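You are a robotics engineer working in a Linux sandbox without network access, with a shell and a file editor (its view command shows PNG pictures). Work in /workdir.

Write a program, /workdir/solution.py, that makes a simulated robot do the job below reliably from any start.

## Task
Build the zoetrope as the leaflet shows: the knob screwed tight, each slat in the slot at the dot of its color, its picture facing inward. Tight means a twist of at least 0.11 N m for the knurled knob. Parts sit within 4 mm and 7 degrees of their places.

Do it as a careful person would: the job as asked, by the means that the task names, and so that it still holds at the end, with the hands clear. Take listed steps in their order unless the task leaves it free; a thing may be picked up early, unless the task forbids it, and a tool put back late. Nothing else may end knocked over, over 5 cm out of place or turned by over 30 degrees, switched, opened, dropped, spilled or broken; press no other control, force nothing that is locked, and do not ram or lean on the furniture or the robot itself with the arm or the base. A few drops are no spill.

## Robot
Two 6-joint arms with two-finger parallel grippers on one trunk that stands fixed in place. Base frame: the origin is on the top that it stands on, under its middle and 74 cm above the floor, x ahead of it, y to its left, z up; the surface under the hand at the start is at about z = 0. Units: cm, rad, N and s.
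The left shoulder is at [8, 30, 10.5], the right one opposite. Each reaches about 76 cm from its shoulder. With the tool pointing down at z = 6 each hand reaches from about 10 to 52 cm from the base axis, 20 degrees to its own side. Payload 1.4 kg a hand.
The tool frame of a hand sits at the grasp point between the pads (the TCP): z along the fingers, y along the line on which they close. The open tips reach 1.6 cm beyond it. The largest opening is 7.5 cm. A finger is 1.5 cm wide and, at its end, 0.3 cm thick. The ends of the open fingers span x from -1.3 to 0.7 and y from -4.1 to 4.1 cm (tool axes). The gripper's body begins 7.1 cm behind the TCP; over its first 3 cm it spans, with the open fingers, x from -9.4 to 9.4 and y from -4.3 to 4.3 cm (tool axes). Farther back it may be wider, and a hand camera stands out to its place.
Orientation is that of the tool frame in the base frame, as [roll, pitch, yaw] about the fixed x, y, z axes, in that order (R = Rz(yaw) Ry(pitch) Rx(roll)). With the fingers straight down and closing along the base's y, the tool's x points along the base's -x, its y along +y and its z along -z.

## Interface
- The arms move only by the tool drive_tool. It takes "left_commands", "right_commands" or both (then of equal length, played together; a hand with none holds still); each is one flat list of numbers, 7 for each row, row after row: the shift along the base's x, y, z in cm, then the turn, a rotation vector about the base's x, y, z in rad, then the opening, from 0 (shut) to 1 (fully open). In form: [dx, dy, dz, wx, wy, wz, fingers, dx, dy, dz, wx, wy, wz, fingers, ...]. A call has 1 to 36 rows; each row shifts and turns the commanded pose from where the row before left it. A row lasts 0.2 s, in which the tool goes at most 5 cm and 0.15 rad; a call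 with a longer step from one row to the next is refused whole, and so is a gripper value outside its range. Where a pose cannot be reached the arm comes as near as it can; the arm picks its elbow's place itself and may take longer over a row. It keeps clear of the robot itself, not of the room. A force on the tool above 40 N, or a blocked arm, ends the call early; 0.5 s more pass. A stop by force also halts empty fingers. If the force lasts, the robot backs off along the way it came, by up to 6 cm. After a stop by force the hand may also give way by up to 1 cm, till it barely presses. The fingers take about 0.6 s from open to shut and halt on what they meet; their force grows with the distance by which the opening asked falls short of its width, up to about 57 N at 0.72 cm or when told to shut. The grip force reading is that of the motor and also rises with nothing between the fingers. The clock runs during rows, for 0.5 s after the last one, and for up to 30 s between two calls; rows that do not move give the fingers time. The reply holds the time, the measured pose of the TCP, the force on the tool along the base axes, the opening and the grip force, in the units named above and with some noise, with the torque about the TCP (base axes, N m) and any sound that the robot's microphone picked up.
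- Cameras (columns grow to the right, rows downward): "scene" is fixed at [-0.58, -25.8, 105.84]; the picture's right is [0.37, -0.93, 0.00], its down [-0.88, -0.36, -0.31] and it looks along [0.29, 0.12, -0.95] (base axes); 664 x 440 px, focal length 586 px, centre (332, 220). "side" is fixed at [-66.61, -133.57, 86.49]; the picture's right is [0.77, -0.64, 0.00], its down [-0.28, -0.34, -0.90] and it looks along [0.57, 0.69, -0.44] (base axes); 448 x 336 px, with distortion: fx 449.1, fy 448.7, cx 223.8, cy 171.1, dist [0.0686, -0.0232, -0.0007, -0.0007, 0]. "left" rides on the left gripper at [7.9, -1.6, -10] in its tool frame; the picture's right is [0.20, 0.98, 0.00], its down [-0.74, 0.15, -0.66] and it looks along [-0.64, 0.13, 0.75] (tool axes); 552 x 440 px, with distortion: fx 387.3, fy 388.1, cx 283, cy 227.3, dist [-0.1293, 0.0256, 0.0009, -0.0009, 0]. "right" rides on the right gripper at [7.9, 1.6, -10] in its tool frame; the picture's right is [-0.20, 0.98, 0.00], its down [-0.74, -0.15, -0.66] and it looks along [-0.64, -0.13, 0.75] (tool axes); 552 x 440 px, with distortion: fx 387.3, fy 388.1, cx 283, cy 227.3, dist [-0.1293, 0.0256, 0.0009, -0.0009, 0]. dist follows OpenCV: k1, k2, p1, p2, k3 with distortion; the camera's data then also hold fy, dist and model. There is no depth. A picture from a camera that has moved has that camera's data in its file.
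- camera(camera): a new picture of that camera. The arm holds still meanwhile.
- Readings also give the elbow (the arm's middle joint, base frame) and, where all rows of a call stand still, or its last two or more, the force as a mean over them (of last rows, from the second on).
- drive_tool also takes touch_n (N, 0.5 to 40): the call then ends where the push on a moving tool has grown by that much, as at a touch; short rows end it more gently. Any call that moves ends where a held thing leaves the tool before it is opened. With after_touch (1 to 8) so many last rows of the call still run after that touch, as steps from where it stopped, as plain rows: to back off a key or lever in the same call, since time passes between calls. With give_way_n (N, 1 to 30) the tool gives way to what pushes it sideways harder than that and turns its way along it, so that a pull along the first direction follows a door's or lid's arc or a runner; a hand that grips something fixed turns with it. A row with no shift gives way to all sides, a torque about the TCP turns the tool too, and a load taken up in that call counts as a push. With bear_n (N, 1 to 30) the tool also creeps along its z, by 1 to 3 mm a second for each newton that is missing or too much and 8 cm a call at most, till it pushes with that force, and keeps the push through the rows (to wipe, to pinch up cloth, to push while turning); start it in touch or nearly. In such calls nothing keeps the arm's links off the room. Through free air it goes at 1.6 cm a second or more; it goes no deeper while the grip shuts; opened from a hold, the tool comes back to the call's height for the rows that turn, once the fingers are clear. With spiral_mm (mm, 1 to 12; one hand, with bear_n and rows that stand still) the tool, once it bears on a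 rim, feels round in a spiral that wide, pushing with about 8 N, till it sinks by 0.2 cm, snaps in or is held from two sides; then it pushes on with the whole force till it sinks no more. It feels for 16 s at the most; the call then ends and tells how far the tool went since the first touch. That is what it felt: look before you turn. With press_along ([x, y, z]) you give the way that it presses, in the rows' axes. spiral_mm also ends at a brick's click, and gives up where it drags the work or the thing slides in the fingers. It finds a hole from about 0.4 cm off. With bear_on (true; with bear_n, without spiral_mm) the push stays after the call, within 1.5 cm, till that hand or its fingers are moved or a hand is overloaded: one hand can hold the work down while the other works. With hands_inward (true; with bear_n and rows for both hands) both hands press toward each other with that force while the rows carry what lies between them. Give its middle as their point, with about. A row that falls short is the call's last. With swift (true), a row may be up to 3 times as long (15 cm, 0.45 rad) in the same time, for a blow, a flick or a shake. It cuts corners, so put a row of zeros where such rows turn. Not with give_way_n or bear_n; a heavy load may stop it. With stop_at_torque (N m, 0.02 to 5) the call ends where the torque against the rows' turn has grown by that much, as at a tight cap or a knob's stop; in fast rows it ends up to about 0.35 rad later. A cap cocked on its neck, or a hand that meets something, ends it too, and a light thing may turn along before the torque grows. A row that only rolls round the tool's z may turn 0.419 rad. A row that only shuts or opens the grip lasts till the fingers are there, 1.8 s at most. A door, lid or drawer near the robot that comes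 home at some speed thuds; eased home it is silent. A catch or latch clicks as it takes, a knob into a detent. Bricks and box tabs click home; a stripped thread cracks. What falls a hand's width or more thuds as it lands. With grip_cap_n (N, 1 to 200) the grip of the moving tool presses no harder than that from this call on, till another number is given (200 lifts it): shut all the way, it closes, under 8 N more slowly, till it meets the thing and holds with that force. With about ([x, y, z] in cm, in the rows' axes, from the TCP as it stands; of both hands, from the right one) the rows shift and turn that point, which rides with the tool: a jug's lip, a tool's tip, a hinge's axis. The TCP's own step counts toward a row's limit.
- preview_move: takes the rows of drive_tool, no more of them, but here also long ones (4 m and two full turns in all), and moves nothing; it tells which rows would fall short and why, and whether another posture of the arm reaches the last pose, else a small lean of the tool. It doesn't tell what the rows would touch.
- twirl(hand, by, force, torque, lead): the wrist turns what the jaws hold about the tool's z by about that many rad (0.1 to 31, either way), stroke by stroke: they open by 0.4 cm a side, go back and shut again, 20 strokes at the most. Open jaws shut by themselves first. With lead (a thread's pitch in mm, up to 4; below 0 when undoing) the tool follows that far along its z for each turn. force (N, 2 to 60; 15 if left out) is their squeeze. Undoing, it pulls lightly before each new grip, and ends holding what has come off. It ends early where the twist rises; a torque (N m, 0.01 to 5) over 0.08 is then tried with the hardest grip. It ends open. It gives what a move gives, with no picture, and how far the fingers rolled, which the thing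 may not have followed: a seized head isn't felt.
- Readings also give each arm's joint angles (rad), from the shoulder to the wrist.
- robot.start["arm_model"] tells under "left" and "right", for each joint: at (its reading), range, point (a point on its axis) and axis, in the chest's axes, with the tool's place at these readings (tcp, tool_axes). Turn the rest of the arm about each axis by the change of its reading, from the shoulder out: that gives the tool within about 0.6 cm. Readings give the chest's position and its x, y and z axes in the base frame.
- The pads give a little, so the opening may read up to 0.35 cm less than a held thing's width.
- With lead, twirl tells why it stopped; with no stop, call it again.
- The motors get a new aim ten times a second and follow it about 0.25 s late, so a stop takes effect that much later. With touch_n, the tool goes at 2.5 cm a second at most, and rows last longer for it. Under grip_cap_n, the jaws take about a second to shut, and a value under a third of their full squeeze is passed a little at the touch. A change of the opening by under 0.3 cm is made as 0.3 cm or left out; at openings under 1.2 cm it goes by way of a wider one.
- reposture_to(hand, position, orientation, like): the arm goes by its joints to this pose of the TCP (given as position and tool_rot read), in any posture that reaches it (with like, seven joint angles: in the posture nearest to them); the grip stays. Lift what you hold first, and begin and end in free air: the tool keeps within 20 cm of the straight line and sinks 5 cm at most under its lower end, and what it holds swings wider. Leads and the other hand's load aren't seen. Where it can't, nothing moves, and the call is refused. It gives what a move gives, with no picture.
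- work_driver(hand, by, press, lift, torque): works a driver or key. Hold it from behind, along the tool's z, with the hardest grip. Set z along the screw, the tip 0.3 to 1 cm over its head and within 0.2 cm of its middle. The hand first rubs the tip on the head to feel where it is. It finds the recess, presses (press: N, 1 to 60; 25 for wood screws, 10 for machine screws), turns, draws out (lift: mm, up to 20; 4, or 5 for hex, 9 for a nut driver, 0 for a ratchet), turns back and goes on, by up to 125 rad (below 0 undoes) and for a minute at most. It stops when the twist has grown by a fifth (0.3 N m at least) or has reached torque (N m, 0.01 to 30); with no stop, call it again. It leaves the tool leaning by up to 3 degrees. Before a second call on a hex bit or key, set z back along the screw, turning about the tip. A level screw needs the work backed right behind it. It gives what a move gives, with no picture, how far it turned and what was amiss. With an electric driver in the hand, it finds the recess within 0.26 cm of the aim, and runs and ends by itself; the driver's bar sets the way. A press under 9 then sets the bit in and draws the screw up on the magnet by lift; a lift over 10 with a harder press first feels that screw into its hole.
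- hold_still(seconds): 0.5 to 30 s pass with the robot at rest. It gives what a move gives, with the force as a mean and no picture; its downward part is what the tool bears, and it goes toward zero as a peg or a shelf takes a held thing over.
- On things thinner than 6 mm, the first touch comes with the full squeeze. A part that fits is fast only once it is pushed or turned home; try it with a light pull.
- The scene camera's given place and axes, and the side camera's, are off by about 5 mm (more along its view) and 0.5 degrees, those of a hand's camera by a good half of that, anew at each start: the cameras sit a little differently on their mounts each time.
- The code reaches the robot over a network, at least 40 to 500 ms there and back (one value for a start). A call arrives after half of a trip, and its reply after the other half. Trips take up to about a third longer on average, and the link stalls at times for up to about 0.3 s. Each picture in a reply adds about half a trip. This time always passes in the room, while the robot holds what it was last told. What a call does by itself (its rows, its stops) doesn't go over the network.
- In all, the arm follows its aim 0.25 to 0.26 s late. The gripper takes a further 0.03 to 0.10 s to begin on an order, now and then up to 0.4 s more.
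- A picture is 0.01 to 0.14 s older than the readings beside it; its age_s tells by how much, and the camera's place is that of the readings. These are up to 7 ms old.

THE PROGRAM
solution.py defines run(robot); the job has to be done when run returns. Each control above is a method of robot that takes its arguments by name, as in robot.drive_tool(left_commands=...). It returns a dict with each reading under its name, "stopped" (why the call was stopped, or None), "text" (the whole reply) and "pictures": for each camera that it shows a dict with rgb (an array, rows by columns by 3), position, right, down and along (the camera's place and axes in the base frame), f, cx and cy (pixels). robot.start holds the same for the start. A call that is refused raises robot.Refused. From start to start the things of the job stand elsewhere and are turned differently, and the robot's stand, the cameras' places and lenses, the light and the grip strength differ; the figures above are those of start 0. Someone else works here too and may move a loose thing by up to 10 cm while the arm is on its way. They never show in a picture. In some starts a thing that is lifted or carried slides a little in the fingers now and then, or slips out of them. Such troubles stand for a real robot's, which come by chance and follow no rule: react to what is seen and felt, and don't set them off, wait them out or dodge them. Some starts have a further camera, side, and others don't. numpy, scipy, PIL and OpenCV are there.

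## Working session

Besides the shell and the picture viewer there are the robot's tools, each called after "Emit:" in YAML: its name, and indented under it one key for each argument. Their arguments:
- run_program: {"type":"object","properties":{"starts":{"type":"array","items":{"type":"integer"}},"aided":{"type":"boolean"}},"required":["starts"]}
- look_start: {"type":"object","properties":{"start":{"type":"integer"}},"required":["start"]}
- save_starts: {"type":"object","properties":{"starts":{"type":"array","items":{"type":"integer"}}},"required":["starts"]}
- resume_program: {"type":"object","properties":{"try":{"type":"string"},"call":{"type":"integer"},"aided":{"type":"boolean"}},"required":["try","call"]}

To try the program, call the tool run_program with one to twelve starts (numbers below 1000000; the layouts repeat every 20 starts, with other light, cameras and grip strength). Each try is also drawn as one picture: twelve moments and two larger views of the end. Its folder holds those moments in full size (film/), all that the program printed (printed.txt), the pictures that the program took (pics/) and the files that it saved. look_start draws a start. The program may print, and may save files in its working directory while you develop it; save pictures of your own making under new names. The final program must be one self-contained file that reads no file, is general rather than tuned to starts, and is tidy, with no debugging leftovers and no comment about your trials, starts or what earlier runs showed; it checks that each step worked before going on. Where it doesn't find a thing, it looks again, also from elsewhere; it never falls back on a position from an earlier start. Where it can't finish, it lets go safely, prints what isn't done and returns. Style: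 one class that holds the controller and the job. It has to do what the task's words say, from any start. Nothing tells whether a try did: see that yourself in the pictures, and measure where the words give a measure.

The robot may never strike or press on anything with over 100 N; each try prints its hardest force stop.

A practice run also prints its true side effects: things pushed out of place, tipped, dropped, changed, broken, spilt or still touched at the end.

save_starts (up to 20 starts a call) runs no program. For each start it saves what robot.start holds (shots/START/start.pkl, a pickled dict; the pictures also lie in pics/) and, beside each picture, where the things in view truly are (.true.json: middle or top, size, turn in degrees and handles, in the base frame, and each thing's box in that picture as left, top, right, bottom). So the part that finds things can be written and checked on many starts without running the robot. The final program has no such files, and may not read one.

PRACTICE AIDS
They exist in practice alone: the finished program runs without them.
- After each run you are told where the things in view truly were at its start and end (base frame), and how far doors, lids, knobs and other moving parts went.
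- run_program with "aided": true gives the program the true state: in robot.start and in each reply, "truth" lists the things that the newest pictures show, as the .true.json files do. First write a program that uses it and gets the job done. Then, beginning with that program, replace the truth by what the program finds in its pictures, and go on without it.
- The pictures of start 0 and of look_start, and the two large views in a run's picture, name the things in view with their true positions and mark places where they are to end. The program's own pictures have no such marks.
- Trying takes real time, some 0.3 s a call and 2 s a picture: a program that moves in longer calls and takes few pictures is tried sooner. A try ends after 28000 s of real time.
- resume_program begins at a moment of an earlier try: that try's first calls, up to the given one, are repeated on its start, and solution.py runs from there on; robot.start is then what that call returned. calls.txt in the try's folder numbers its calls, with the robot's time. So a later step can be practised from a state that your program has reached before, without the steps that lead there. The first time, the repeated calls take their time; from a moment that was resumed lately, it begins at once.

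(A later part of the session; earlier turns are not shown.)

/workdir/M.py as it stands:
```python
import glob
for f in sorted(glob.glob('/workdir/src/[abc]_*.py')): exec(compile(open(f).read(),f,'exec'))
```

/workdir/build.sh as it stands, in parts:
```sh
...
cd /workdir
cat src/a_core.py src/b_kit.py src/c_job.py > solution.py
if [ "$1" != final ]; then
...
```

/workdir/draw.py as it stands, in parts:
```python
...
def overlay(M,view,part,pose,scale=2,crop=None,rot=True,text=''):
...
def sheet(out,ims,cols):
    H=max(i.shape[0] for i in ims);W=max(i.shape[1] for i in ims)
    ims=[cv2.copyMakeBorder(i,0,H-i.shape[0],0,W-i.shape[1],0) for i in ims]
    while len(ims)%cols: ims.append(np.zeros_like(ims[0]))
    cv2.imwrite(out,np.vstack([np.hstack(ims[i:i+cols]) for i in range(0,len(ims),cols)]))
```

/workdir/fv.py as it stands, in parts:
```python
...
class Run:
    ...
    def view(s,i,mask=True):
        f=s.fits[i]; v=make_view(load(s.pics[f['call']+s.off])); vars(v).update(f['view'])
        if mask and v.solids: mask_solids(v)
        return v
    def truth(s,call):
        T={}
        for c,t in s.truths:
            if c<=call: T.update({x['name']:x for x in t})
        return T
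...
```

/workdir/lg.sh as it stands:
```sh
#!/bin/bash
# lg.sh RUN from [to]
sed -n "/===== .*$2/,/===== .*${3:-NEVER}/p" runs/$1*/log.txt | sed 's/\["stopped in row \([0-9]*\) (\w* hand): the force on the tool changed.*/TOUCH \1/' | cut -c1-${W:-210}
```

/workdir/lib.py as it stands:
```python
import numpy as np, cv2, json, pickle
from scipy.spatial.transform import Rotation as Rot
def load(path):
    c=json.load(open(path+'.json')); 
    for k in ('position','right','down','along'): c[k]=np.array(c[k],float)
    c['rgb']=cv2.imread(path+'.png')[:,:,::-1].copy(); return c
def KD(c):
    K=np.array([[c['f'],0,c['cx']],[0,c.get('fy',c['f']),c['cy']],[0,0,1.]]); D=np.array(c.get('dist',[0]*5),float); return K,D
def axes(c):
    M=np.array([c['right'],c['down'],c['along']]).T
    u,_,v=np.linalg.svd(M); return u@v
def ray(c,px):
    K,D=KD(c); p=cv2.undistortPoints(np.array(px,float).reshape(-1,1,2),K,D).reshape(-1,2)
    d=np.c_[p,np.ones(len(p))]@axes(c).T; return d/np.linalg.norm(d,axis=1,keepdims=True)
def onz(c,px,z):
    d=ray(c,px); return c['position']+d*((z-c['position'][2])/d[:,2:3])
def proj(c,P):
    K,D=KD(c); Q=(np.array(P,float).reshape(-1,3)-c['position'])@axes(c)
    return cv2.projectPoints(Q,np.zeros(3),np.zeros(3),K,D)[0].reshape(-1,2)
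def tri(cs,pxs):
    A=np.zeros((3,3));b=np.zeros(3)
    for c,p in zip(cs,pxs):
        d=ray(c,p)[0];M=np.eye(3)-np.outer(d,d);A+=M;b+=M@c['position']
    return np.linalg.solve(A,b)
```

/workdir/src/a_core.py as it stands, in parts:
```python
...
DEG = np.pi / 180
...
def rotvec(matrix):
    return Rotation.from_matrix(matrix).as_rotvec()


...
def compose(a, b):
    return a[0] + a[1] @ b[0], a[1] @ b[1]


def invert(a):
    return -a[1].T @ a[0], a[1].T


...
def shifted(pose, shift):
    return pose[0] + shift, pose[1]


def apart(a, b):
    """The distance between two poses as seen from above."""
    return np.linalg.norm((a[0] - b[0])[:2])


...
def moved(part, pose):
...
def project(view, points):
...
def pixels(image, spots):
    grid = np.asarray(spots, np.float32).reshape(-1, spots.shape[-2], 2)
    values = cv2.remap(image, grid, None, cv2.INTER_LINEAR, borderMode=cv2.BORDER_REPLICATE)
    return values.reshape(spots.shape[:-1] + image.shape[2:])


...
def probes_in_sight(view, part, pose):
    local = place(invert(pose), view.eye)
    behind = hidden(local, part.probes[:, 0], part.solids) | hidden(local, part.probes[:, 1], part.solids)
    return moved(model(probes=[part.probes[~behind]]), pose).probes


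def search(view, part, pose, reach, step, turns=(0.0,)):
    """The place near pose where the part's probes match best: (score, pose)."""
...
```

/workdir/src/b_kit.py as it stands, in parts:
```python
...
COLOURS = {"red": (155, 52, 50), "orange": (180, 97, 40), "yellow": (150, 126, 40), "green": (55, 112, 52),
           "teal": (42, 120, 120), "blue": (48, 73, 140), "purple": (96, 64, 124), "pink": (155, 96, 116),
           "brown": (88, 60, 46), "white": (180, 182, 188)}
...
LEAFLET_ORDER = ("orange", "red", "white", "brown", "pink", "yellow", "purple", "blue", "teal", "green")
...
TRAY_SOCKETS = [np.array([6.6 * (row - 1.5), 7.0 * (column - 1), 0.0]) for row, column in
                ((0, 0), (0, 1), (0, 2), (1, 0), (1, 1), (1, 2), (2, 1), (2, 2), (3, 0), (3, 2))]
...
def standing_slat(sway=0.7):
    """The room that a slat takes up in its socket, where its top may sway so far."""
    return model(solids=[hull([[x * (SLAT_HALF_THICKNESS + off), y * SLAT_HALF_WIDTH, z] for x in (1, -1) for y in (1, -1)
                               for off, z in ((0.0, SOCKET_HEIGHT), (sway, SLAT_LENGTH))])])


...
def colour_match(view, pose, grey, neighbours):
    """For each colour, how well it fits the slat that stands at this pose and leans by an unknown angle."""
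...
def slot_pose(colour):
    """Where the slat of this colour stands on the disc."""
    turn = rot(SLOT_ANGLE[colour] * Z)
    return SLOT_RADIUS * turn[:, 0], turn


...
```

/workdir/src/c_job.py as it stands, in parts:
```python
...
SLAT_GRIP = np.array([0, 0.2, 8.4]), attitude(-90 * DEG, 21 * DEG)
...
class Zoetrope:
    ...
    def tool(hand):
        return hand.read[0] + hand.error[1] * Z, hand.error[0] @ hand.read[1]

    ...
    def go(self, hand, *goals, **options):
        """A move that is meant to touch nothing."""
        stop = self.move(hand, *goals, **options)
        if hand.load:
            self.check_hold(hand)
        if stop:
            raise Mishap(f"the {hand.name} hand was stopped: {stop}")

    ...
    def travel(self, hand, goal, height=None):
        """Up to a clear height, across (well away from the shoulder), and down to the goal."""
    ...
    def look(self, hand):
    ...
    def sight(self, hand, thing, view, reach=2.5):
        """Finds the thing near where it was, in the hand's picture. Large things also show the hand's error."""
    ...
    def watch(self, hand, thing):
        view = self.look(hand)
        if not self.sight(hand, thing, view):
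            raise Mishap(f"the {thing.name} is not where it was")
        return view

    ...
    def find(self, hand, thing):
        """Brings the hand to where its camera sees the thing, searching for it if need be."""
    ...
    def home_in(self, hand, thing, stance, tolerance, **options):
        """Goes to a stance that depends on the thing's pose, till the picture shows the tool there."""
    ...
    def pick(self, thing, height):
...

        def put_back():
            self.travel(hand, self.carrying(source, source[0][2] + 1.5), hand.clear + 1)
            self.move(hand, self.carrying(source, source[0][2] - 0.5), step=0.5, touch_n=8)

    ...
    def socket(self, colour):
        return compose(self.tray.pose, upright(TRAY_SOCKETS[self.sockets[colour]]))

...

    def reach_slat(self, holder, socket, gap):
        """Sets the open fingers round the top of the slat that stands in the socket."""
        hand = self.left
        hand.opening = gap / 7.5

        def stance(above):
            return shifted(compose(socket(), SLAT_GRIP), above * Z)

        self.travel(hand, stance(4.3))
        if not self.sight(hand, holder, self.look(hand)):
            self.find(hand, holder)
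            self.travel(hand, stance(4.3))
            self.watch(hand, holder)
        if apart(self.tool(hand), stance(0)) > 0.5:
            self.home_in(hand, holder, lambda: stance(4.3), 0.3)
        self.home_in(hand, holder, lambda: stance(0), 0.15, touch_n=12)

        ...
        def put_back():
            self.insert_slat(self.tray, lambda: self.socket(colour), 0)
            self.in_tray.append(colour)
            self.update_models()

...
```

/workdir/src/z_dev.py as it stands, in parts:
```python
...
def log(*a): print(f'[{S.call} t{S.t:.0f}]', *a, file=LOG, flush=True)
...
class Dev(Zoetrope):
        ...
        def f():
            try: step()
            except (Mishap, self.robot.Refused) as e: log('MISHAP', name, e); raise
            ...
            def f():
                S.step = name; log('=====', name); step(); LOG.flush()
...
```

Emit:
run_program:
  starts: [171,65,87,108,129,150,192,213]
  aided: true

```text
start 171: the program ran to its end; ended at 908 s after 421 calls; force stops 0; side effects: none; picture: runs/017_start171/film.png
truly, at the start (base frame, cm): zoetrope foot middle [34.9, -15.2, 4.6], turned 175.0 degrees; brass bearing middle [24.7, -42.7, 1.1], turned 91.0 degrees; slotted disc middle [38.3, -47.4, 1.9], turned -89.0 degrees; red slat middle [31.0, 10.0, 5.4], turned -94.0 degrees; orange slat middle [44.6, 16.2, 5.4], turned -94.0 degrees; yellow slat middle [24.8, 17.4, 5.4], turned -94.0 degrees; green slat middle [37.6, 9.6, 5.4], turned -94.0 degrees; teal slat middle [24.0, 3.4, 5.4], turned -94.0 degrees; blue slat middle [43.8, 2.2, 5.4], turned -94.0 degrees; purple slat middle [30.6, 3.0, 5.4], turned -94.0 degrees; pink slat middle [24.4, 10.4, 5.4], turned -94.0 degrees; brown slat middle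 [38.0, 16.6, 5.4], turned -94.0 degrees; white slat middle [31.4, 17.0, 5.4], turned -94.0 degrees; knurled knob middle [24.9, -52.7, 1.5], turned 91.0 degrees; red audio plug middle [39.1, 30.4, 1.1], turned 90.0 degrees; green audio plug middle [39.1, 26.0, 1.1], turned 90.0 degrees
truly, at the end (base frame, cm): zoetrope foot middle [19.8, -11.1, 4.6], turned 175.0 degrees; brass bearing middle [19.8, -11.2, 4.2], turned 113.0 degrees; slotted disc middle [19.8, -11.2, 6.4], turned 141.0 degrees; red slat middle [15.7, -16.3, 10.5], turned 141.0 degrees; orange slat middle [13.5, -12.9, 10.5], turned 105.0 degrees; yellow slat middle [13.7, -8.8, 10.5], turned 69.0 degrees; green slat middle [37.6, 9.6, 5.4], turned -93.0 degrees; teal slat middle [24.0, 3.4, 5.4], turned -93.0 degrees; blue slat middle [43.8, 2.2, 5.4], turned -93.0 degrees; purple slat middle [26.4, -9.5, 10.5], turned -75.0 degrees; pink slat middle [26.2, -13.6, 10.5], turned -111.0 degrees; brown slat middle [23.4, -16.7, 10.5], turned -147.0 degrees; white slat middle [19.5, -18.2, 10.5], turned 177.0 degrees; knurled knob middle [19.8, -11.1, 9.1], turned -166.0 degrees; zoetrope tray middle [34.4, -47.5, 0.6], turned -89.0 degrees; yellow audio lead middle [31.1, 40.6, 0.6]
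mounting the blue slat: the slat tray is not where it was
mounting the blue slat: the slat tray is not where it was
mounting the blue slat: the slat tray is not where it was
mounting the blue slat: the slat tray is not where it was
mounting the blue slat: the slat tray is not where it was
Not done: mounting the blue slat, mounting the teal slat, mounting the green slat

start 65: the program ran to its end; ended at 711 s after 448 calls; force stops 0; side effects: none; picture: runs/017_start65/film.png
truly, at the start (base frame, cm): zoetrope foot middle [29.1, -18.7, 4.6], turned -124.0 degrees; brass bearing middle [26.0, -42.5, 1.1], turned 84.0 degrees; slotted disc middle [38.9, -48.9, 1.9], turned -96.0 degrees; red slat middle [28.3, 9.9, 5.4], turned -88.0 degrees; orange slat middle [41.4, 17.3, 5.4], turned -88.0 degrees; yellow slat middle [21.6, 16.7, 5.4], turned -88.0 degrees; green slat middle [34.9, 10.1, 5.4], turned -88.0 degrees; teal slat middle [21.9, 2.7, 5.4], turned -88.0 degrees; blue slat middle [41.7, 3.3, 5.4], turned -88.0 degrees; purple slat middle [28.5, 2.9, 5.4], turned -88.0 degrees; pink slat middle [21.8, 9.7, 5.4], turned -88.0 degrees; brown slat middle [34.8, 17.1, 5.4], turned -88.0 degrees; white slat middle [28.2, 16.9, 5.4], turned -88.0 degrees; knurled knob middle [24.9, -52.4, 1.5], turned 84.0 degrees; red audio plug middle [39.1, 30.4, 1.1], turned 90.0 degrees; green audio plug middle [39.1, 26.0, 1.1], turned 90.0 degrees
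truly, at the end (base frame, cm): zoetrope foot middle [20.3, -12.0, 4.6], turned -124.0 degrees; brass bearing middle [20.3, -12.1, 4.2], turned 165.0 degrees; slotted disc middle [20.3, -12.0, 6.4], turned 63.0 degrees; red slat middle [14.4, -9.1, 10.5], turned 63.0 degrees; orange slat middle [17.3, -6.2, 10.5], turned 27.0 degrees; yellow slat middle [21.3, -5.4, 10.5], turned -9.0 degrees; green slat middle [25.0, -7.3, 10.5], turned -45.0 degrees; teal slat middle [27.0, -11.0, 10.5], turned -81.0 degrees; blue slat middle [26.5, -15.3, 10.5], turned -117.0 degrees; purple slat middle [23.4, -18.3, 10.5], turned -153.0 degrees; pink slat middle [19.2, -18.8, 10.5], turned 171.0 degrees; brown slat middle [15.6, -16.7, 10.5], turned 135.0 degrees; white slat middle [13.5, -13.1, 10.5], turned 99.0 degrees; knurled knob middle [20.3, -12.0, 9.1], turned -168.0 degrees; yellow audio lead middle [31.1, 40.6, 0.6]; zoetrope tray middle [34.9, -48.5, 0.6], turned -96.0 degrees
The zoetrope is built.

start 87: the program ran to its end; ended at 724 s after 464 calls; force stops 0; side effects: none; picture: runs/017_start87/film.png
truly, at the start (base frame, cm): zoetrope foot middle [34.8, -21.0, 4.6], turned -152.0 degrees; brass bearing middle [19.4, -40.1, 1.1], turned 93.0 degrees; slotted disc middle [33.1, -44.4, 1.9], turned -87.0 degrees; red slat middle [26.1, 14.6, 5.4], turned -88.0 degrees; orange slat middle [39.0, 22.1, 5.4], turned -88.0 degrees; yellow slat middle [19.2, 21.4, 5.4], turned -88.0 degrees; green slat middle [32.7, 14.9, 5.4], turned -88.0 degrees; teal slat middle [19.7, 7.4, 5.4], turned -88.0 degrees; blue slat middle [39.5, 8.1, 5.4], turned -88.0 degrees; purple slat middle [26.3, 7.7, 5.4], turned -88.0 degrees; pink slat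 middle [19.5, 14.4, 5.4], turned -88.0 degrees; brown slat middle [32.4, 21.9, 5.4], turned -88.0 degrees; white slat middle [25.8, 21.6, 5.4], turned -88.0 degrees; knurled knob middle [19.9, -50.1, 1.5], turned 93.0 degrees; green audio plug middle [39.1, 33.4, 1.1], turned 90.0 degrees; green audio plug middle [34.1, 31.0, 1.1], turned 90.0 degrees
truly, at the end (base frame, cm): zoetrope foot middle [20.2, -7.5, 4.6], turned -153.0 degrees; brass bearing middle [20.2, -7.5, 4.2], turned 141.0 degrees; slotted disc middle [20.2, -7.5, 6.4], turned 68.0 degrees; red slat middle [13.7, -4.9, 10.5], turned 68.0 degrees; orange slat middle [16.6, -1.7, 10.5], turned 32.0 degrees; yellow slat middle [20.6, -0.9, 10.5], turned -4.0 degrees; green slat middle [24.6, -2.2, 10.5], turned -40.0 degrees; teal slat middle [26.8, -5.9, 10.5], turned -76.0 degrees; blue slat middle [26.3, -10.0, 10.5], turned -112.0 degrees; purple slat middle [23.8, -13.3, 10.5], turned -148.0 degrees; pink slat middle [19.7, -14.5, 10.5], turned 176.0 degrees; brown slat middle [15.8, -12.7, 10.5], turned 140.0 degrees; white slat middle [13.8, -9.1, 10.5], turned 104.0 degrees; knurled knob middle [20.2, -7.5, 9.1], turned -153.0 degrees; yellow audio lead middle [26.1, 45.6, 0.6]; yellow audio plug middle [34.1, 44.2, 1.1], turned 90.0 degrees
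mounting the blue slat: the slat tray is not where it was
mounting the blue slat: the slat tray is not where it was
The zoetrope is built.

start 108: the program ran to its end; ended at 712 s after 443 calls; force stops 0; side effects: none; picture: runs/017_start108/film.png
truly, at the start (base frame, cm): zoetrope foot middle [34.0, -18.6, 4.6], turned -61.0 degrees; brass bearing middle [24.0, -40.6, 1.1], turned 88.0 degrees; slotted disc middle [37.3, -46.1, 1.9], turned -92.0 degrees; red slat middle [28.5, 10.2, 5.4], turned -91.0 degrees; orange slat middle [41.8, 17.1, 5.4], turned -91.0 degrees; yellow slat middle [22.0, 17.3, 5.4], turned -91.0 degrees; green slat middle [35.1, 10.1, 5.4], turned -91.0 degrees; teal slat middle [21.8, 3.3, 5.4], turned -91.0 degrees; blue slat middle [41.6, 3.1, 5.4], turned -91.0 degrees; purple slat middle [28.4, 3.2, 5.4], turned -91.0 degrees; pink slat middle [21.9, 10.3, 5.4], turned -91.0 degrees; brown slat middle [35.2, 17.1, 5.4], turned -91.0 degrees; white slat middle [28.6, 17.2, 5.4], turned -91.0 degrees; knurled knob middle [23.6, -50.6, 1.5], turned 88.0 degrees; red audio plug middle [39.1, 30.4, 1.1], turned 90.0 degrees; green audio plug middle [39.1, 26.0, 1.1], turned 90.0 degrees
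truly, at the end (base frame, cm): zoetrope foot middle [21.0, -11.5, 4.6], turned -60.0 degrees; brass bearing middle [21.0, -11.6, 4.2], turned 167.0 degrees; slotted disc middle [21.0, -11.6, 6.4], turned 140.0 degrees; red slat middle [16.9, -16.7, 10.5], turned 140.0 degrees; orange slat middle [14.3, -13.3, 10.5], turned 104.0 degrees; yellow slat middle [14.9, -9.2, 10.5], turned 68.0 degrees; green slat middle [35.1, 10.1, 5.4], turned -91.0 degrees; teal slat middle [21.9, 3.3, 5.4], turned -91.0 degrees; blue slat middle [41.6, 3.1, 5.4], turned -91.0 degrees; purple slat middle [27.6, -9.9, 10.5], turned -75.0 degrees; pink slat middle [27.4, -14.1, 10.5], turned -111.0 degrees; brown slat middle [24.8, -17.5, 10.5], turned -148.0 degrees; white slat middle [20.6, -18.6, 10.5], turned 176.0 degrees; knurled knob middle [21.0, -11.5, 9.1], turned -165.0 degrees; zoetrope tray middle [33.3, -45.9, 0.6], turned -92.0 degrees; yellow audio lead middle [31.1, 40.6, 0.6]
mounting the blue slat: the slat tray is not where it was
mounting the blue slat: the slat tray is not where it was
mounting the blue slat: the slat tray is not where it was
mounting the blue slat: the slat tray is not where it was
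mounting the blue slat: the slat tray is not where it was
Not done: mounting the blue slat, mounting the teal slat, mounting the green slat

start 129: the program ran to its end; ended at 799 s after 444 calls; force stops 0; side effects: none; picture: runs/017_start129/film.png
truly, at the start (base frame, cm): zoetrope foot middle [41.9, -15.4, 4.6], turned -12.0 degrees; brass bearing middle [25.7, -31.3, 1.1], turned 88.0 degrees; slotted disc middle [39.0, -36.8, 1.9], turned -92.0 degrees; red slat middle [31.0, 19.4, 5.4], turned -92.0 degrees; orange slat middle [44.4, 26.0, 5.4], turned -92.0 degrees; yellow slat middle [24.6, 26.6, 5.4], turned -92.0 degrees; green slat middle [37.6, 19.2, 5.4], turned -92.0 degrees; teal slat middle [24.2, 12.6, 5.4], turned -92.0 degrees; blue slat middle [44.0, 12.0, 5.4], turned -92.0 degrees; purple slat middle [30.8, 12.4, 5.4], turned -92.0 degrees; pink slat middle [24.4, 19.6, 5.4], turned -92.0 degrees; brown slat middle [37.8, 26.2, 5.4], turned -92.0 degrees; white slat middle [31.2, 26.4, 5.4], turned -92.0 degrees; knurled knob middle [25.3, -41.2, 1.5], turned 88.0 degrees; green audio plug middle [39.1, 36.0, 1.1], turned 90.0 degrees; zoetrope tray middle [35.0, -36.6, 0.6], turned -92.0 degrees
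truly, at the end (base frame, cm): zoetrope foot middle [20.1, -8.1, 4.6], turned -14.0 degrees; brass bearing middle [20.1, -8.1, 4.2], turned 140.0 degrees; slotted disc middle [20.1, -8.1, 6.4], turned 68.0 degrees; red slat middle [14.0, -5.7, 10.5], turned 68.0 degrees; orange slat middle [16.5, -2.4, 10.5], turned 33.0 degrees; yellow slat middle [20.5, -1.4, 10.5], turned -4.0 degrees; green slat middle [24.5, -2.9, 10.5], turned -39.0 degrees; teal slat middle [26.7, -6.4, 10.5], turned -76.0 degrees; blue slat middle [26.3, -10.6, 10.5], turned -112.0 degrees; purple slat middle [23.9, -14.0, 10.5], turned -148.0 degrees; pink slat middle [19.7, -15.0, 10.5], turned 176.0 degrees; brown slat middle [15.7, -13.5, 10.5], turned 140.0 degrees; white slat middle [13.3, -9.9, 10.5], turned 104.0 degrees; knurled knob middle [20.1, -8.1, 9.1], turned 179.0 degrees; blue audio lead middle [31.1, 46.2, 0.6]; red audio lead middle [31.1, 41.8, 0.6]
The zoetrope is built.

start 150: the program ran to its end; ended at 1021 s after 451 calls; force stops 0; side effects: none; picture: runs/017_start150/film.png
truly, at the start (base frame, cm): zoetrope foot middle [30.4, -7.9, 4.6], turned 37.0 degrees; brass bearing middle [25.0, -34.5, 1.1], turned 90.0 degrees; slotted disc middle [38.5, -39.5, 1.9], turned -90.0 degrees; red slat middle [32.0, 19.2, 5.4], turned -89.0 degrees; orange slat middle [45.1, 26.4, 5.4], turned -89.0 degrees; yellow slat middle [25.3, 26.1, 5.4], turned -89.0 degrees; green slat middle [38.6, 19.3, 5.4], turned -89.0 degrees; teal slat middle [25.6, 12.1, 5.4], turned -89.0 degrees; blue slat middle [45.4, 12.4, 5.4], turned -89.0 degrees; purple slat middle [32.2, 12.2, 5.4], turned -89.0 degrees; pink slat middle [25.4, 19.1, 5.4],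 turned -89.0 degrees; brown slat middle [38.3, 26.3, 5.4], turned -89.0 degrees; white slat middle [31.9, 26.2, 5.4], turned -89.0 degrees; knurled knob middle [25.0, -44.5, 1.5], turned 90.0 degrees; green audio plug middle [39.1, 36.0, 1.1], turned 90.0 degrees; green audio plug middle [44.1, 38.4, 1.1], turned 90.0 degrees
truly, at the end (base frame, cm): zoetrope foot middle [20.2, -7.9, 4.6], turned 37.0 degrees; brass bearing middle [20.2, -7.9, 4.2], turned 156.0 degrees; slotted disc middle [20.2, -7.9, 6.4], turned 139.0 degrees; red slat middle [15.8, -13.0, 10.5], turned 139.0 degrees; orange slat middle [13.4, -9.5, 10.5], turned 103.0 degrees; yellow slat middle [13.9, -5.3, 10.5], turned 67.0 degrees; green slat middle [38.7, 19.3, 5.4], turned -89.0 degrees; teal slat middle [25.6, 12.1, 5.4], turned -89.0 degrees; blue slat middle [45.4, 12.4, 5.4], turned -89.0 degrees; purple slat middle [26.8, -6.3, 10.5], turned -77.0 degrees; pink slat middle [26.3, -10.4, 10.5], turned -113.0 degrees; brown slat middle [23.7, -13.6, 10.5], turned -149.0 degrees; white slat middle [19.6, -14.9, 10.5], turned 175.0 degrees; knurled knob middle [20.2, -7.9, 9.1], turned -164.0 degrees; blue audio lead middle [31.1, 46.2, 0.6]; red audio lead middle [31.1, 41.8, 0.6]
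mounting the blue slat: the slat tray is not where it was
mounting the blue slat: the slat tray is not where it was
mounting the blue slat: the slat tray is not where it was
mounting the blue slat: the slat tray is not where it was
mounting the blue slat: the slat tray is not where it was
Not done: mounting the blue slat, mounting the teal slat, mounting the green slat

start 192: the program ran to its end; ended at 788 s after 448 calls; force stops 0; side effects: none; picture: runs/017_start192/film.png
truly, at the start (base frame, cm): zoetrope foot middle [25.8, -21.7, 4.6], turned -178.0 degrees; brass bearing middle [18.5, -38.4, 1.1], turned 92.0 degrees; slotted disc middle [32.1, -43.0, 1.9], turned -88.0 degrees; red slat middle [26.4, 14.5, 5.4], turned -90.0 degrees; orange slat middle [39.6, 21.5, 5.4], turned -90.0 degrees; yellow slat middle [19.8, 21.5, 5.4], turned -90.0 degrees; green slat middle [33.0, 14.5, 5.4], turned -90.0 degrees; teal slat middle [19.8, 7.5, 5.4], turned -90.0 degrees; blue slat middle [39.6, 7.5, 5.4], turned -90.0 degrees; purple slat middle [26.4, 7.5, 5.4], turned -90.0 degrees; pink slat middle [19.8, 14.5, 5.4], turned -90.0 degrees; brown slat middle [33.0, 21.5, 5.4], turned -90.0 degrees; white slat middle [26.4, 21.5, 5.4], turned -90.0 degrees; knurled knob middle [18.8, -48.4, 1.5], turned 92.0 degrees; green audio plug middle [39.1, 33.4, 1.1], turned 90.0 degrees; green audio plug middle [34.1, 31.0, 1.1], turned 90.0 degrees
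truly, at the end (base frame, cm): zoetrope foot middle [20.3, -7.5, 4.6], turned -179.0 degrees; brass bearing middle [20.3, -7.5, 4.2], turned 170.0 degrees; slotted disc middle [20.3, -7.5, 6.4], turned 66.0 degrees; red slat middle [13.8, -4.7, 10.5], turned 66.0 degrees; orange slat middle [16.9, -1.8, 10.5], turned 30.0 degrees; yellow slat middle [20.9, -0.9, 10.5], turned -6.0 degrees; green slat middle [24.9, -2.3, 10.5], turned -42.0 degrees; teal slat middle [26.8, -6.1, 10.5], turned -78.0 degrees; blue slat middle [26.7, -10.3, 10.5], turned -114.0 degrees; purple slat middle [23.7, -13.4, 10.5], turned -150.0 degrees; pink slat middle [19.6, -14.4, 10.5], turned 174.0 degrees; brown slat middle [15.7, -12.6, 10.5], turned 138.0 degrees; white slat middle [13.4, -9.0, 10.5], turned 102.0 degrees; knurled knob middle [20.3, -7.5, 9.1], turned -154.0 degrees; yellow audio plug middle [34.1, 44.2, 1.1], turned 90.0 degrees; yellow audio lead middle [26.1, 45.6, 0.6]
The zoetrope is built.

start 213: the program ran to its end; ended at 687 s after 410 calls; force stops 0; side effects: none; picture: runs/017_start213/film.png
truly, at the start (base frame, cm): zoetrope foot middle [36.9, -7.8, 4.6], turned -148.0 degrees; brass bearing middle [25.6, -36.4, 1.1], turned 89.0 degrees; slotted disc middle [39.0, -41.6, 1.9], turned -91.0 degrees; red slat middle [31.4, 14.5, 5.4], turned -90.0 degrees; orange slat middle [44.6, 21.5, 5.4], turned -90.0 degrees; yellow slat middle [24.8, 21.5, 5.4], turned -90.0 degrees; green slat middle [38.0, 14.5, 5.4], turned -90.0 degrees; teal slat middle [24.8, 7.5, 5.4], turned -90.0 degrees; blue slat middle [44.6, 7.5, 5.4], turned -90.0 degrees; purple slat middle [31.4, 7.5, 5.4], turned -90.0 degrees; pink slat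 middle [24.8, 14.5, 5.4], turned -90.0 degrees; brown slat middle [38.0, 21.5, 5.4], turned -90.0 degrees; white slat middle [31.4, 21.5, 5.4], turned -90.0 degrees; knurled knob middle [25.4, -46.4, 1.5], turned 89.0 degrees; green audio plug middle [39.1, 31.0, 1.1], turned 90.0 degrees; red audio plug middle [39.1, 35.4, 1.1], turned 90.0 degrees
truly, at the end (base frame, cm): zoetrope foot middle [20.3, -7.1, 4.6], turned -148.0 degrees; brass bearing middle [20.3, -7.1, 4.2], turned 141.0 degrees; slotted disc middle [20.2, -7.1, 6.4], turned 67.0 degrees; red slat middle [13.8, -4.3, 10.5], turned 67.0 degrees; orange slat middle [16.7, -1.1, 10.5], turned 31.0 degrees; yellow slat middle [20.9, -0.3, 10.5], turned -5.0 degrees; green slat middle [24.8, -2.0, 10.5], turned -41.0 degrees; teal slat middle [26.9, -5.6, 10.5], turned -77.0 degrees; blue slat middle [26.5, -9.8, 10.5], turned -113.0 degrees; purple slat middle [23.6, -12.8, 10.5], turned -149.0 degrees; pink slat middle [19.6, -13.9, 10.5], turned 175.0 degrees; brown slat middle [15.7, -12.2, 10.5], turned 139.0 degrees; white slat middle [13.5, -8.6, 10.5], turned 103.0 degrees; knurled knob middle [20.3, -7.1, 9.1], turned -175.0 degrees; yellow audio lead middle [31.1, 45.6, 0.6]; blue audio lead middle [31.1, 41.2, 0.6]
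The zoetrope is built.
```

```bash
cd /workdir && for s in 171 108 150; do W=190 ./lg.sh 017_start$s "blue" | head -12 | grep -v "^.* l "; done; grep -c MISHAP runs/017*/log.txt
```

```text
[384 t848] ===== mounting the blue slat
[386 t851]   sight 2004 slat tray False 0.75 3 [34.31 10.93  0.4 ] yaw -4.0 err [ 0.8 -6.  -2.2] 0.28 tool [43.59  3.55 13.23] dbt 0.031 RE
[388 t855]   sight 2035 slat tray True 0.94 178 [33.98 10.36  0.4 ] yaw -3.7 err [ 0.4 -5.7 -2.2] 0.45 tool [35.11 21.75 17.17] dbt 0.008 
[390 t859]   sight 2056 slat tray False 0.80 8 [33.98 10.36  0.4 ] yaw -3.7 err [ 0.8 -6.  -2.2] 0.28 tool [43.43  2.99 13.19] dbt 0.032 RE
[390 t859] MISHAP mounting the blue slat the slat tray is not where it was
[391 t860] ===== mounting the blue slat
[393 t862]   sight 2082 slat tray False 0.44 8 [33.98 10.36  0.4 ] yaw -3.7 err [ 0.8 -6.  -2.2] 0.28 tool [43.35  2.96 13.33] dbt 0.032 RE
[406 t659] ===== mounting the blue slat
[408 t662]   sight 2142 slat tray False 1.00 6 [31.85 11.2   0.4 ] yaw -1.3 err [ 0.3 -4.1 -2.3] 0.23 tool [41.62  4.44 13.1 ] dbt 0.031 RE
[410 t666]   sight 2175 slat tray True 0.93 160 [31.4  10.82  0.4 ] yaw -1.1 err [ 0.  -3.9 -2.3] 0.24 tool [31.99 21.94 17.42] dbt 0.007 
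[412 t669]   sight 2186 slat tray False 0.86 6 [31.4  10.82  0.4 ] yaw -1.1 err [ 0.3 -4.1 -2.3] 0.23 tool [41.3   4.13 12.94] dbt 0.032 RE
[412 t669] MISHAP mounting the blue slat the slat tray is not where it was
[413 t670] ===== mounting the blue slat
[415 t671]   sight 2207 slat tray False 1.00 4 [31.4  10.82  0.4 ] yaw -1.1 err [ 0.3 -4.1 -2.3] 0.23 tool [40.9   3.79 13.19] dbt 0.033 RE
[412 t958] ===== mounting the blue slat
[414 t963]   sight 2223 slat tray True 0.92 11 [35.04 18.68  0.4 ] yaw 1.9 err [ 3.7  0.7 -1.3] -1.00 tool [44.65 12.28 12.46] dbt 0.034 
[416 t964]   sight 2246 slat tray False 0.80 4 [35.04 18.68  0.4 ] yaw 1.9 err [ 3.6  1.6 -1.4] -0.24 tool [45.19 12.14 13.97] dbt 0.034 RE
[416 t964] MISHAP mounting the blue slat the slat tray is not where it was
[417 t966] ===== mounting the blue slat
[419 t968]   sight 2256 slat tray False 0.90 9 [35.04 18.68  0.4 ] yaw 1.9 err [ 3.7  0.7 -1.3] -1.00 tool [45.03 12.16 13.  ] dbt 0.034 RE
[421 t972]   sight 2283 slat tray True 0.92 170 [35.42 19.21  0.4 ] yaw 3.4 err [ 3.5  2.  -1.4] -0.07 tool [34.61 29.57 17.4 ] dbt 0.007 
runs/017_start108/log.txt:5
runs/017_start129/log.txt:0
runs/017_start150/log.txt:5
runs/017_start171/log.txt:5
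runs/017_start192/log.txt:0
runs/017_start213/log.txt:0
runs/017_start65/log.txt:0
runs/017_start87/log.txt:2
```

```bash
cd /workdir && python3 - <<'EOF'
from fv import *
ims=[]
for r,idx in (('017_start108',(2142,)),('017_start171',(2056,))):
    R=Run(r)
    for i in idx: ims.append(overlay(M,R.view(i),R.fits[i]['part'],R.fits[i]['result'].pose,0.9,text=f'{r} {i}'))
R=Run('017_start65')
for e in R.D['events']:
    if e['kind']=='sight' and e['name']=='slat tray' and e['step'].split()[2:3] in (['blue'],['purple'],['teal']) :
        i=e['index']; print(e['step'],i,R.fits[i]['result'].count,e['tool'][0])
        if e['step'].split()[2]=='blue': ims.append(overlay(M,R.view(i),R.fits[i]['part'],R.fits[i]['result'].pose,0.9,text=f'65 {i}'))
sheet('v/a.png',ims[:4],2)
EOF
```

```text
mounting the purple slat 1617 16 [28.73  2.93 12.85]
mounting the purple slat 1637 36 [28.58  3.06  8.72]
mounting the purple slat 1645 29 [28.76  2.92  8.85]
mounting the blue slat 1783 12 [42.    3.13 12.76]
mounting the blue slat 1796 15 [41.66  3.21  8.72]
mounting the blue slat 1816 16 [41.84  3.12  8.86]
mounting the blue slat 1829 14 [41.71  3.3   8.63]
mounting the teal slat 1926 27 [21.97  2.63 13.02]
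mounting the teal slat 1938 39 [22.13  2.85  8.8 ]
mounting the teal slat 1954 37 [22.16  2.74  8.68]
```

View /workdir/v/a.png

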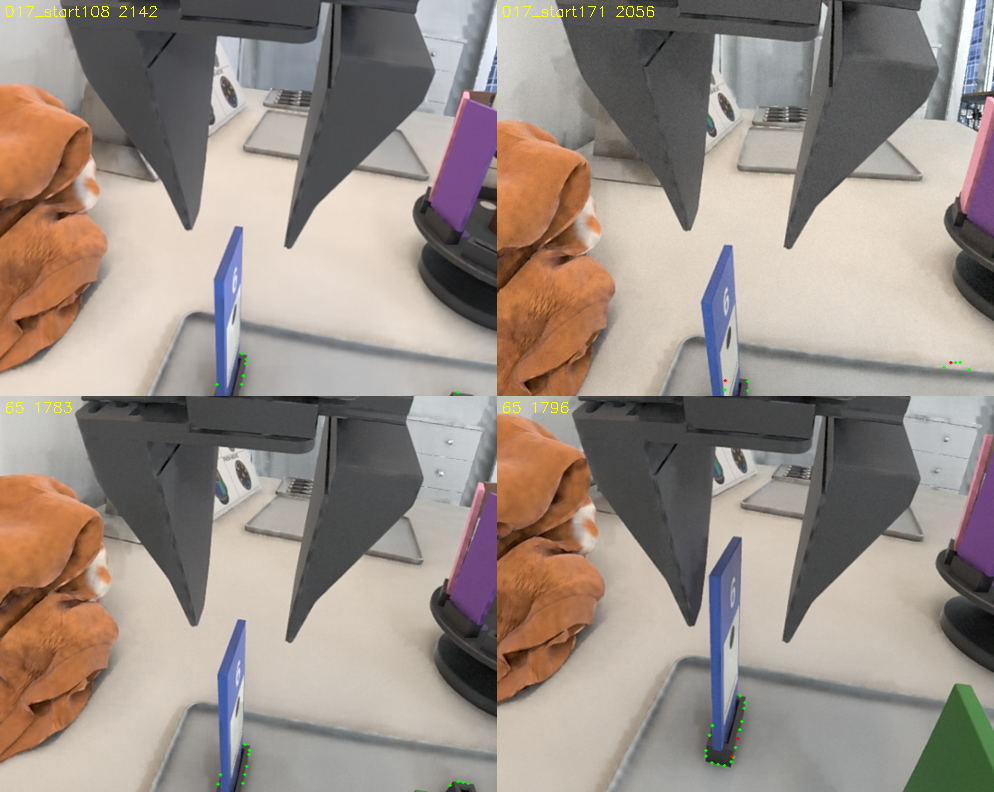

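```bash
cd /workdir && python3 - <<'EOF'
p='src/c_job.py'; s=open(p).read()
old=s[s.index("    def reach_slat(self"):s.index("        def put_back():\n            self.insert_slat")]
new='''    def reach_slat(self, holder, socket, gap, back=0.0):
        """Sets the open fingers round the top of the slat in a socket, after a look from so far back."""
        hand = self.left
        hand.opening = gap / 7.5

        def stance(above, behind=0.0):
            return compose(socket(), shifted(SLAT_GRIP, above * Z + behind * Y))

        self.travel(hand, stance(4.3, back))
        if not self.sight(hand, holder, self.look(hand)):
            self.find(hand, holder)
            self.travel(hand, stance(4.3, back))
            self.watch(hand, holder)
        if apart(self.tool(hand), stance(4.3, back)) > 0.5:
            self.home_in(hand, holder, lambda: stance(4.3, back), 0.3)
        if back:
            self.go(hand, stance(4.3))
        self.home_in(hand, holder, lambda: stance(0), 0.15, touch_n=12)

    def take_slat(self, colour):
        hand = self.left
        self.reach_slat(self.tray, lambda: self.socket(colour), 3.6, max(0, -1.2 * TRAY_SOCKETS[self.sockets[colour]][1]))

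'''
s=s.replace(old,new)
open(p,'w').write(s)
EOF
cat > t_stat.py <<'EOF'
import sys,glob,pickle,re
from fv import *
for d in sorted(sum((glob.glob(f'runs/{r}*') for r in sys.argv[1:]),[])):
    R=Run(d); ev=R.D['events']; L=open(d+'/log.txt').read()
    sl={}
    for e in ev:
        if e['kind']=='load':
            dd=compose(invert(e['first']),e['grip']); k=e['step'].split()[2][:3]
            sl[k]=min(sl.get(k,0),dd[0][2])
    ts=[R.fits[e['index']]['result'] for e in ev if e['kind']=='sight' and e['ok']]
    T=R.truth(10**6); off=[]
    if 'slotted disc' in T:
        c=np.array(T['slotted disc']['centre']); off=[np.hypot(*(np.array(x['centre'])-c)[:2])-6.853 for n,x in T.items() if n.endswith('slat') and x['centre'][2]>10]
    print(d[5:],'slides',{k:round(v,1) for k,v in sl.items() if v<-0.25},'RE',L.count(' RE'),'touch',L.count('force on the tool changed'),'mincount',min(r.count for r in ts),'minshare %.2f'%min(r.share for r in ts),'rad %.2f..%.2f'%(min(off+[0]),max(off+[0])),'inserts',len(re.findall(r'l insert_slat',L)))
EOF
python3 t_stat.py 016 017
```

```text
016_start171 slides {'ora': np.float64(-0.5)} RE 4 touch 6 mincount 44 minshare 0.77 rad 0.00..0.00 inserts 6
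016_start20 slides {'ora': np.float64(-0.6), 'whi': np.float64(-0.5)} RE 1 touch 30 mincount 12 minshare 0.75 rad -0.26..0.18 inserts 12
016_start43 slides {} RE 12 touch 0 mincount 37 minshare 0.55 rad 0.00..0.00 inserts 0
017_start108 slides {} RE 15 touch 24 mincount 13 minshare 0.81 rad -0.31..0.16 inserts 9
017_start129 slides {} RE 0 touch 32 mincount 11 minshare 0.78 rad -0.30..0.18 inserts 13
017_start150 slides {'pin': np.float64(-0.6)} RE 16 touch 22 mincount 10 minshare 0.71 rad -0.26..0.17 inserts 7
017_start171 slides {'whi': np.float64(-0.3), 'pur': np.float64(-0.3)} RE 14 touch 22 mincount 12 minshare 0.77 rad -0.33..0.15 inserts 8
017_start192 slides {'yel': np.float64(-0.9), 'blu': np.float64(-0.3), 'gre': np.float64(-0.4)} RE 5 touch 32 mincount 11 minshare 0.78 rad -0.23..0.22 inserts 13
017_start213 slides {'ora': np.float64(-0.6)} RE 0 touch 26 mincount 12 minshare 0.79 rad -0.22..0.13 inserts 10
017_start65 slides {'bro': np.float64(-0.3)} RE 0 touch 36 mincount 12 minshare 0.70 rad -0.32..0.17 inserts 15
017_start87 slides {} RE 9 touch 28 mincount 10 minshare 0.73 rad -0.26..0.16 inserts 11
```

```bash
cd /workdir && cat > t_ins.py <<'EOF'
import sys,glob,re
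import numpy as np
for d in sorted(sum((glob.glob(f'runs/{r}*') for r in sys.argv[1:]),[])):
    L=open(d+'/log.txt').read().split('\n'); out=[]; step=''
    for i,l in enumerate(L):
        if '=====' in l: step=l.split()[-2][:3]
        if ' l insert_slat' in l:
            g=[x for x in L[i+1:i+3]]
            if 'load' not in g[0]: out.append(step+':lost'); continue
            p=np.array(re.search(r'p \[(.*?)\]',g[0]).group(1).split(),float)
            F=eval(re.search(r'F (\[.*?\])',l).group(1))
            out.append('%s:%.2f%s'%(step,p[2]-5.49,'' if 'force on' in l else 'n'))
    print(d[5:],' '.join(out))
EOF
python3 t_ins.py 016_start20 017
```

```text
016_start20 ora:-0.15 red:0.09 whi:0.98 whi:0.19 bro:0.00 pin:0.06 yel:0.08 pur:1.39 pur:0.03 blu:0.09 tea:0.09 gre:0.12
017_start108 ora:-0.02 red:0.05 whi:0.02 bro:1.27 bro:0.07 pin:0.09 yel:1.10 yel:0.05 pur:0.08
017_start129 ora:0.09 red:-0.01 whi:0.02 bro:1.10 bro:0.04 pin:1.15 pin:0.08 yel:0.02 pur:0.07 blu:1.11 blu:0.07 tea:0.05 gre:0.09
017_start150 ora:-0.02 red:-0.11 whi:0.06 bro:0.10 pin:0.37 yel:0.13 pur:0.07
017_start171 ora:-0.04 red:0.03 whi:0.01 bro:0.04 pin:0.95 pin:0.09 yel:0.08 pur:0.04
017_start192 ora:-0.06 red:0.13 whi:0.05 bro:0.05 pin:0.10 yel:-0.64 yel:0.11 pur:0.10 blu:1.02 blu:0.38 tea:0.09 gre:0.46 gre:0.00
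017_start213 ora:-0.09 red:0.09 whi:0.12 bro:0.04 pin:0.14 yel:0.12 pur:0.03 blu:0.09 tea:0.06 gre:0.13
017_start65 ora:0.00 red:0.16 whi:0.15 bro:0.07 pin:-0.02 yel:0.08 pur:0.96 pur:0.09 blu:0.07 tea:0.01 gre:1.22 gre:1.11 gre:1.24 gre:1.09 gre:0.03
017_start87 ora:-0.02 red:0.00 whi:1.13 whi:0.12 bro:0.12 pin:0.00 yel:0.11 pur:0.14 blu:0.08 tea:0.07 gre:0.04
```

```bash
cd /workdir && cat > t_ins2.py <<'EOF'
import sys,glob,re
from fv import *
rows=[]
for d in sorted(sum((glob.glob(f'runs/{r}*') for r in sys.argv[1:]),[])):
    R=Run(d); ev=R.D['events']
    calls=[int(re.match(r'\[(\d+)',l).group(1)) for l in open(d+'/log.txt') if ' l insert_slat' in l]
    def state(c):
        L=[e for e in ev if e['call']==c and e['kind']=='load']; S=[e for e in ev if e['call']==c and e['kind']=='sight']
        if not L or not S: return None
        col=L[0]['step'].split()[2]
        held=compose(S[0]['tool'],L[0]['grip']); rel=compose(invert(compose(S[0]['pose'],slot_pose(col))),held)
        return col,rel,R.fits[L[0]['index']]['result'].share
    for c in calls:
        a,b=state(c-1),state(c+1)
        if not a or not b: continue
        rows.append((d[9:],a[0],a[1][0],b[1][0],rotvec(b[1][1])/DEG,a[2]))
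for r in rows:
    if r[3][2]>0.5 or r[3][2]<-0.4: print('MISS',r[0],r[1],r[2],r[3],r[4].round(1),'%.2f'%r[5])
ok=np.array([np.r_[r[2],r[3],r[4]] for r in rows if -0.4<r[3][2]<0.5])
print(len(ok)); print('mean',ok.mean(0)); print('sd  ',ok.std(0)); print('min ',ok.min(0)); print('max ',ok.max(0))
EOF
python3 t_ins2.py 016_start20 017
```

```text
MISS start20 white [0.04 0.04 1.35] [ 0.01 -0.06  0.98] [-1.  -0.8  0.9] 0.92
MISS start20 purple [ 0.   -0.11  2.04] [-0.08  0.18  1.38] [-1.   0.   2.2] 0.78
MISS start108 brown [-0.05  0.05  1.92] [0.08 0.3  1.32] [-0.7 -0.2  0.1] 0.75
MISS start108 yellow [0.09 0.03 1.77] [-0.    0.01  1.09] [-0.5 -0.9  2. ] 0.52
MISS start129 brown [ 0.09 -0.05  1.87] [-0.03  0.05  1.12] [-0.5 -0.3  1.2] 0.81
MISS start129 pink [ 0.07 -0.02  1.78] [-0.02 -0.03  1.17] [-1.  -0.1  1.4] 0.94
MISS start129 blue [-0.02 -0.09  1.87] [-0.02  0.02  1.11] [-1.3 -0.5  1.6] 0.82
MISS start171 pink [ 0.01 -0.09  1.98] [-0.02  0.01  0.9 ] [-0.2  0.4  0.9] 0.90
MISS start192 yellow [0.02 0.13 1.78] [-0.08  0.14 -0.67] [-0.7  0.5  1.2] 0.68
MISS start192 blue [ 0.01 -0.05  1.77] [-0.03  0.22  1.03] [-0.4 -1.   2.2] 0.77
MISS start65 purple [ 0.08 -0.02  1.73] [-0.02  0.04  0.91] [0.3 0.3 0.7] 0.80
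MISS start65 green [-0.03 -0.03  1.82] [-0.08 -0.18  1.2 ] [-1.2  0.7  0.9] 0.62
MISS start65 green [ 0.05 -0.01  1.91] [-0.04  0.03  1.09] [-0.5 -0.3  1.6] 0.58
MISS start65 green [ 0.01 -0.08  1.93] [ 0.05 -0.15  1.22] [-0.9  0.4  0.1] 0.58
MISS start65 green [0.05 0.08 1.94] [-0.06  0.11  1.09] [ 0.2 -0.1  2.4] 0.61
MISS start87 white [ 0.08 -0.19  1.94] [ 0.01 -0.05  1.15] [-0.9 -0.8  1.7] 0.97
82
mean [-0.02 -0.    1.85  0.    0.06  0.08 -0.19 -0.91  0.53]
sd   [0.05 0.06 0.11 0.02 0.06 0.08 0.33 0.4  0.32]
min  [-0.12 -0.19  1.44 -0.05 -0.15 -0.09 -0.83 -2.05 -0.22]
max  [0.11 0.11 2.25 0.05 0.28 0.45 0.84 0.06 1.36]
```

```bash
cd /workdir && cat > t_seat.py <<'EOF'
import sys,glob,re
from fv import *
names=list(COLOURS)
for d in sorted(sum((glob.glob(f'runs/{r}*') for r in sys.argv[1:]),[])):
    R=Run(d); ev=[e for e in R.D['events'] if e['kind']=='sight' and e['ok']]
    e=[e for e in ev if e['name']=='slat tray'][1]; f=R.fits[e['index']]; v=R.view(e['index'])
    grey=np.median(pixels(v.tone, project(v, probes_in_sight(v, f['part'], f['result'].pose)[:, 1])), axis=0)
    out=[]
    for e in ev:
        if 'drag_towards<mount_slat' not in e['who']: continue
        c=e['step'].split()[2]; seated=LEAFLET_ORDER[:LEAFLET_ORDER.index(c)+1]
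        v=R.view(e['index']); p=R.fits[e['index']]['result'].pose
        nb=[moved(standing_slat(0.4),compose(p,slot_pose(o))).solids[0] for o in seated if o!=c]
        sc=colour_match(v,compose(p,slot_pose(c)),grey,nb); k=names.index(c)
        out.append('%s %.2f/%.2f'%(c[:3],sc[k],np.delete(sc,k).max()))
    print(d[14:],' '.join(out))
EOF
python3 t_seat.py 017; for r in 007_start6 013_start6; do grep -B3 "left the tool" runs/$r/log.txt | cut -c1-150; done
```

```text
108 ora 0.51/0.16 red 0.60/0.12 whi 0.73/0.16 bro 0.69/0.12 pin 0.70/0.20 yel 0.49/0.17 pur 0.57/0.09
129 ora 0.66/0.22 red 0.72/0.10 whi 0.78/0.12 bro 0.72/0.18 pin 0.67/0.22 yel 0.60/0.19 pur 0.67/0.05 blu 0.65/0.03 tea 0.68/0.07
150 ora 0.64/0.22 red 0.72/0.09 whi 0.27/0.43 bro 0.69/0.20 pin 0.58/0.25 yel 0.53/0.19 pur 0.64/0.06
171 ora 0.62/0.20 red 0.65/0.11 whi 0.30/0.41 bro 0.68/0.10 pin 0.68/0.23 yel 0.50/0.17 pur 0.63/0.06
192 ora 0.66/0.20 red 0.71/0.10 whi 0.79/0.13 bro 0.71/0.20 pin 0.61/0.19 yel 0.54/0.19 pur 0.69/0.08 blu 0.64/0.04 tea 0.62/0.05
213 ora 0.58/0.19 red 0.63/0.11 whi 0.78/0.17 bro 0.68/0.15 pin 0.72/0.20 yel 0.53/0.18 pur 0.63/0.11 blu 0.61/0.04 tea 0.67/0.06
65 ora 0.63/0.20 red 0.66/0.10 whi 0.80/0.12 bro 0.70/0.19 pin 0.56/0.26 yel 0.54/0.17 pur 0.65/0.06 blu 0.58/0.04 tea 0.63/0.05
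87 ora 0.64/0.21 red 0.65/0.13 whi 0.78/0.12 bro 0.68/0.11 pin 0.67/0.23 yel 0.49/0.15 pur 0.67/0.13 blu 0.64/0.03 tea 0.63/0.05
[124 t173]  r fingers<grasp<take 3 d [0. 0. 0.] p [19.52, -44.29, 2.32] F [-0.1, 0.8, 0.0] o 2.49   
[125 t174]  r rise<mount<mount_knob 2 d [0.   0.   3.05] p [19.47, -44.16, 5.37] F [0.1, 0.3, -1.6] o 2.49   
[126 t174]   load 310 pic 126 knob p [ 19.41 -44.07   3.53] d [ 0.05 -0.14  0.05] [-0.5 -0.7 -0. ] share 0.89 47
[127 t176]  r travel<mount<mount_knob 24 d [ 0.99 36.82  7.7 ] p [19.52, -43.4, 13.79] F [-0.3, -0.9, -0.9] o 0.0  ['stopped in row 5 (right hand): thgrep: runs/007_start6/log.txt: No such file or directory
```

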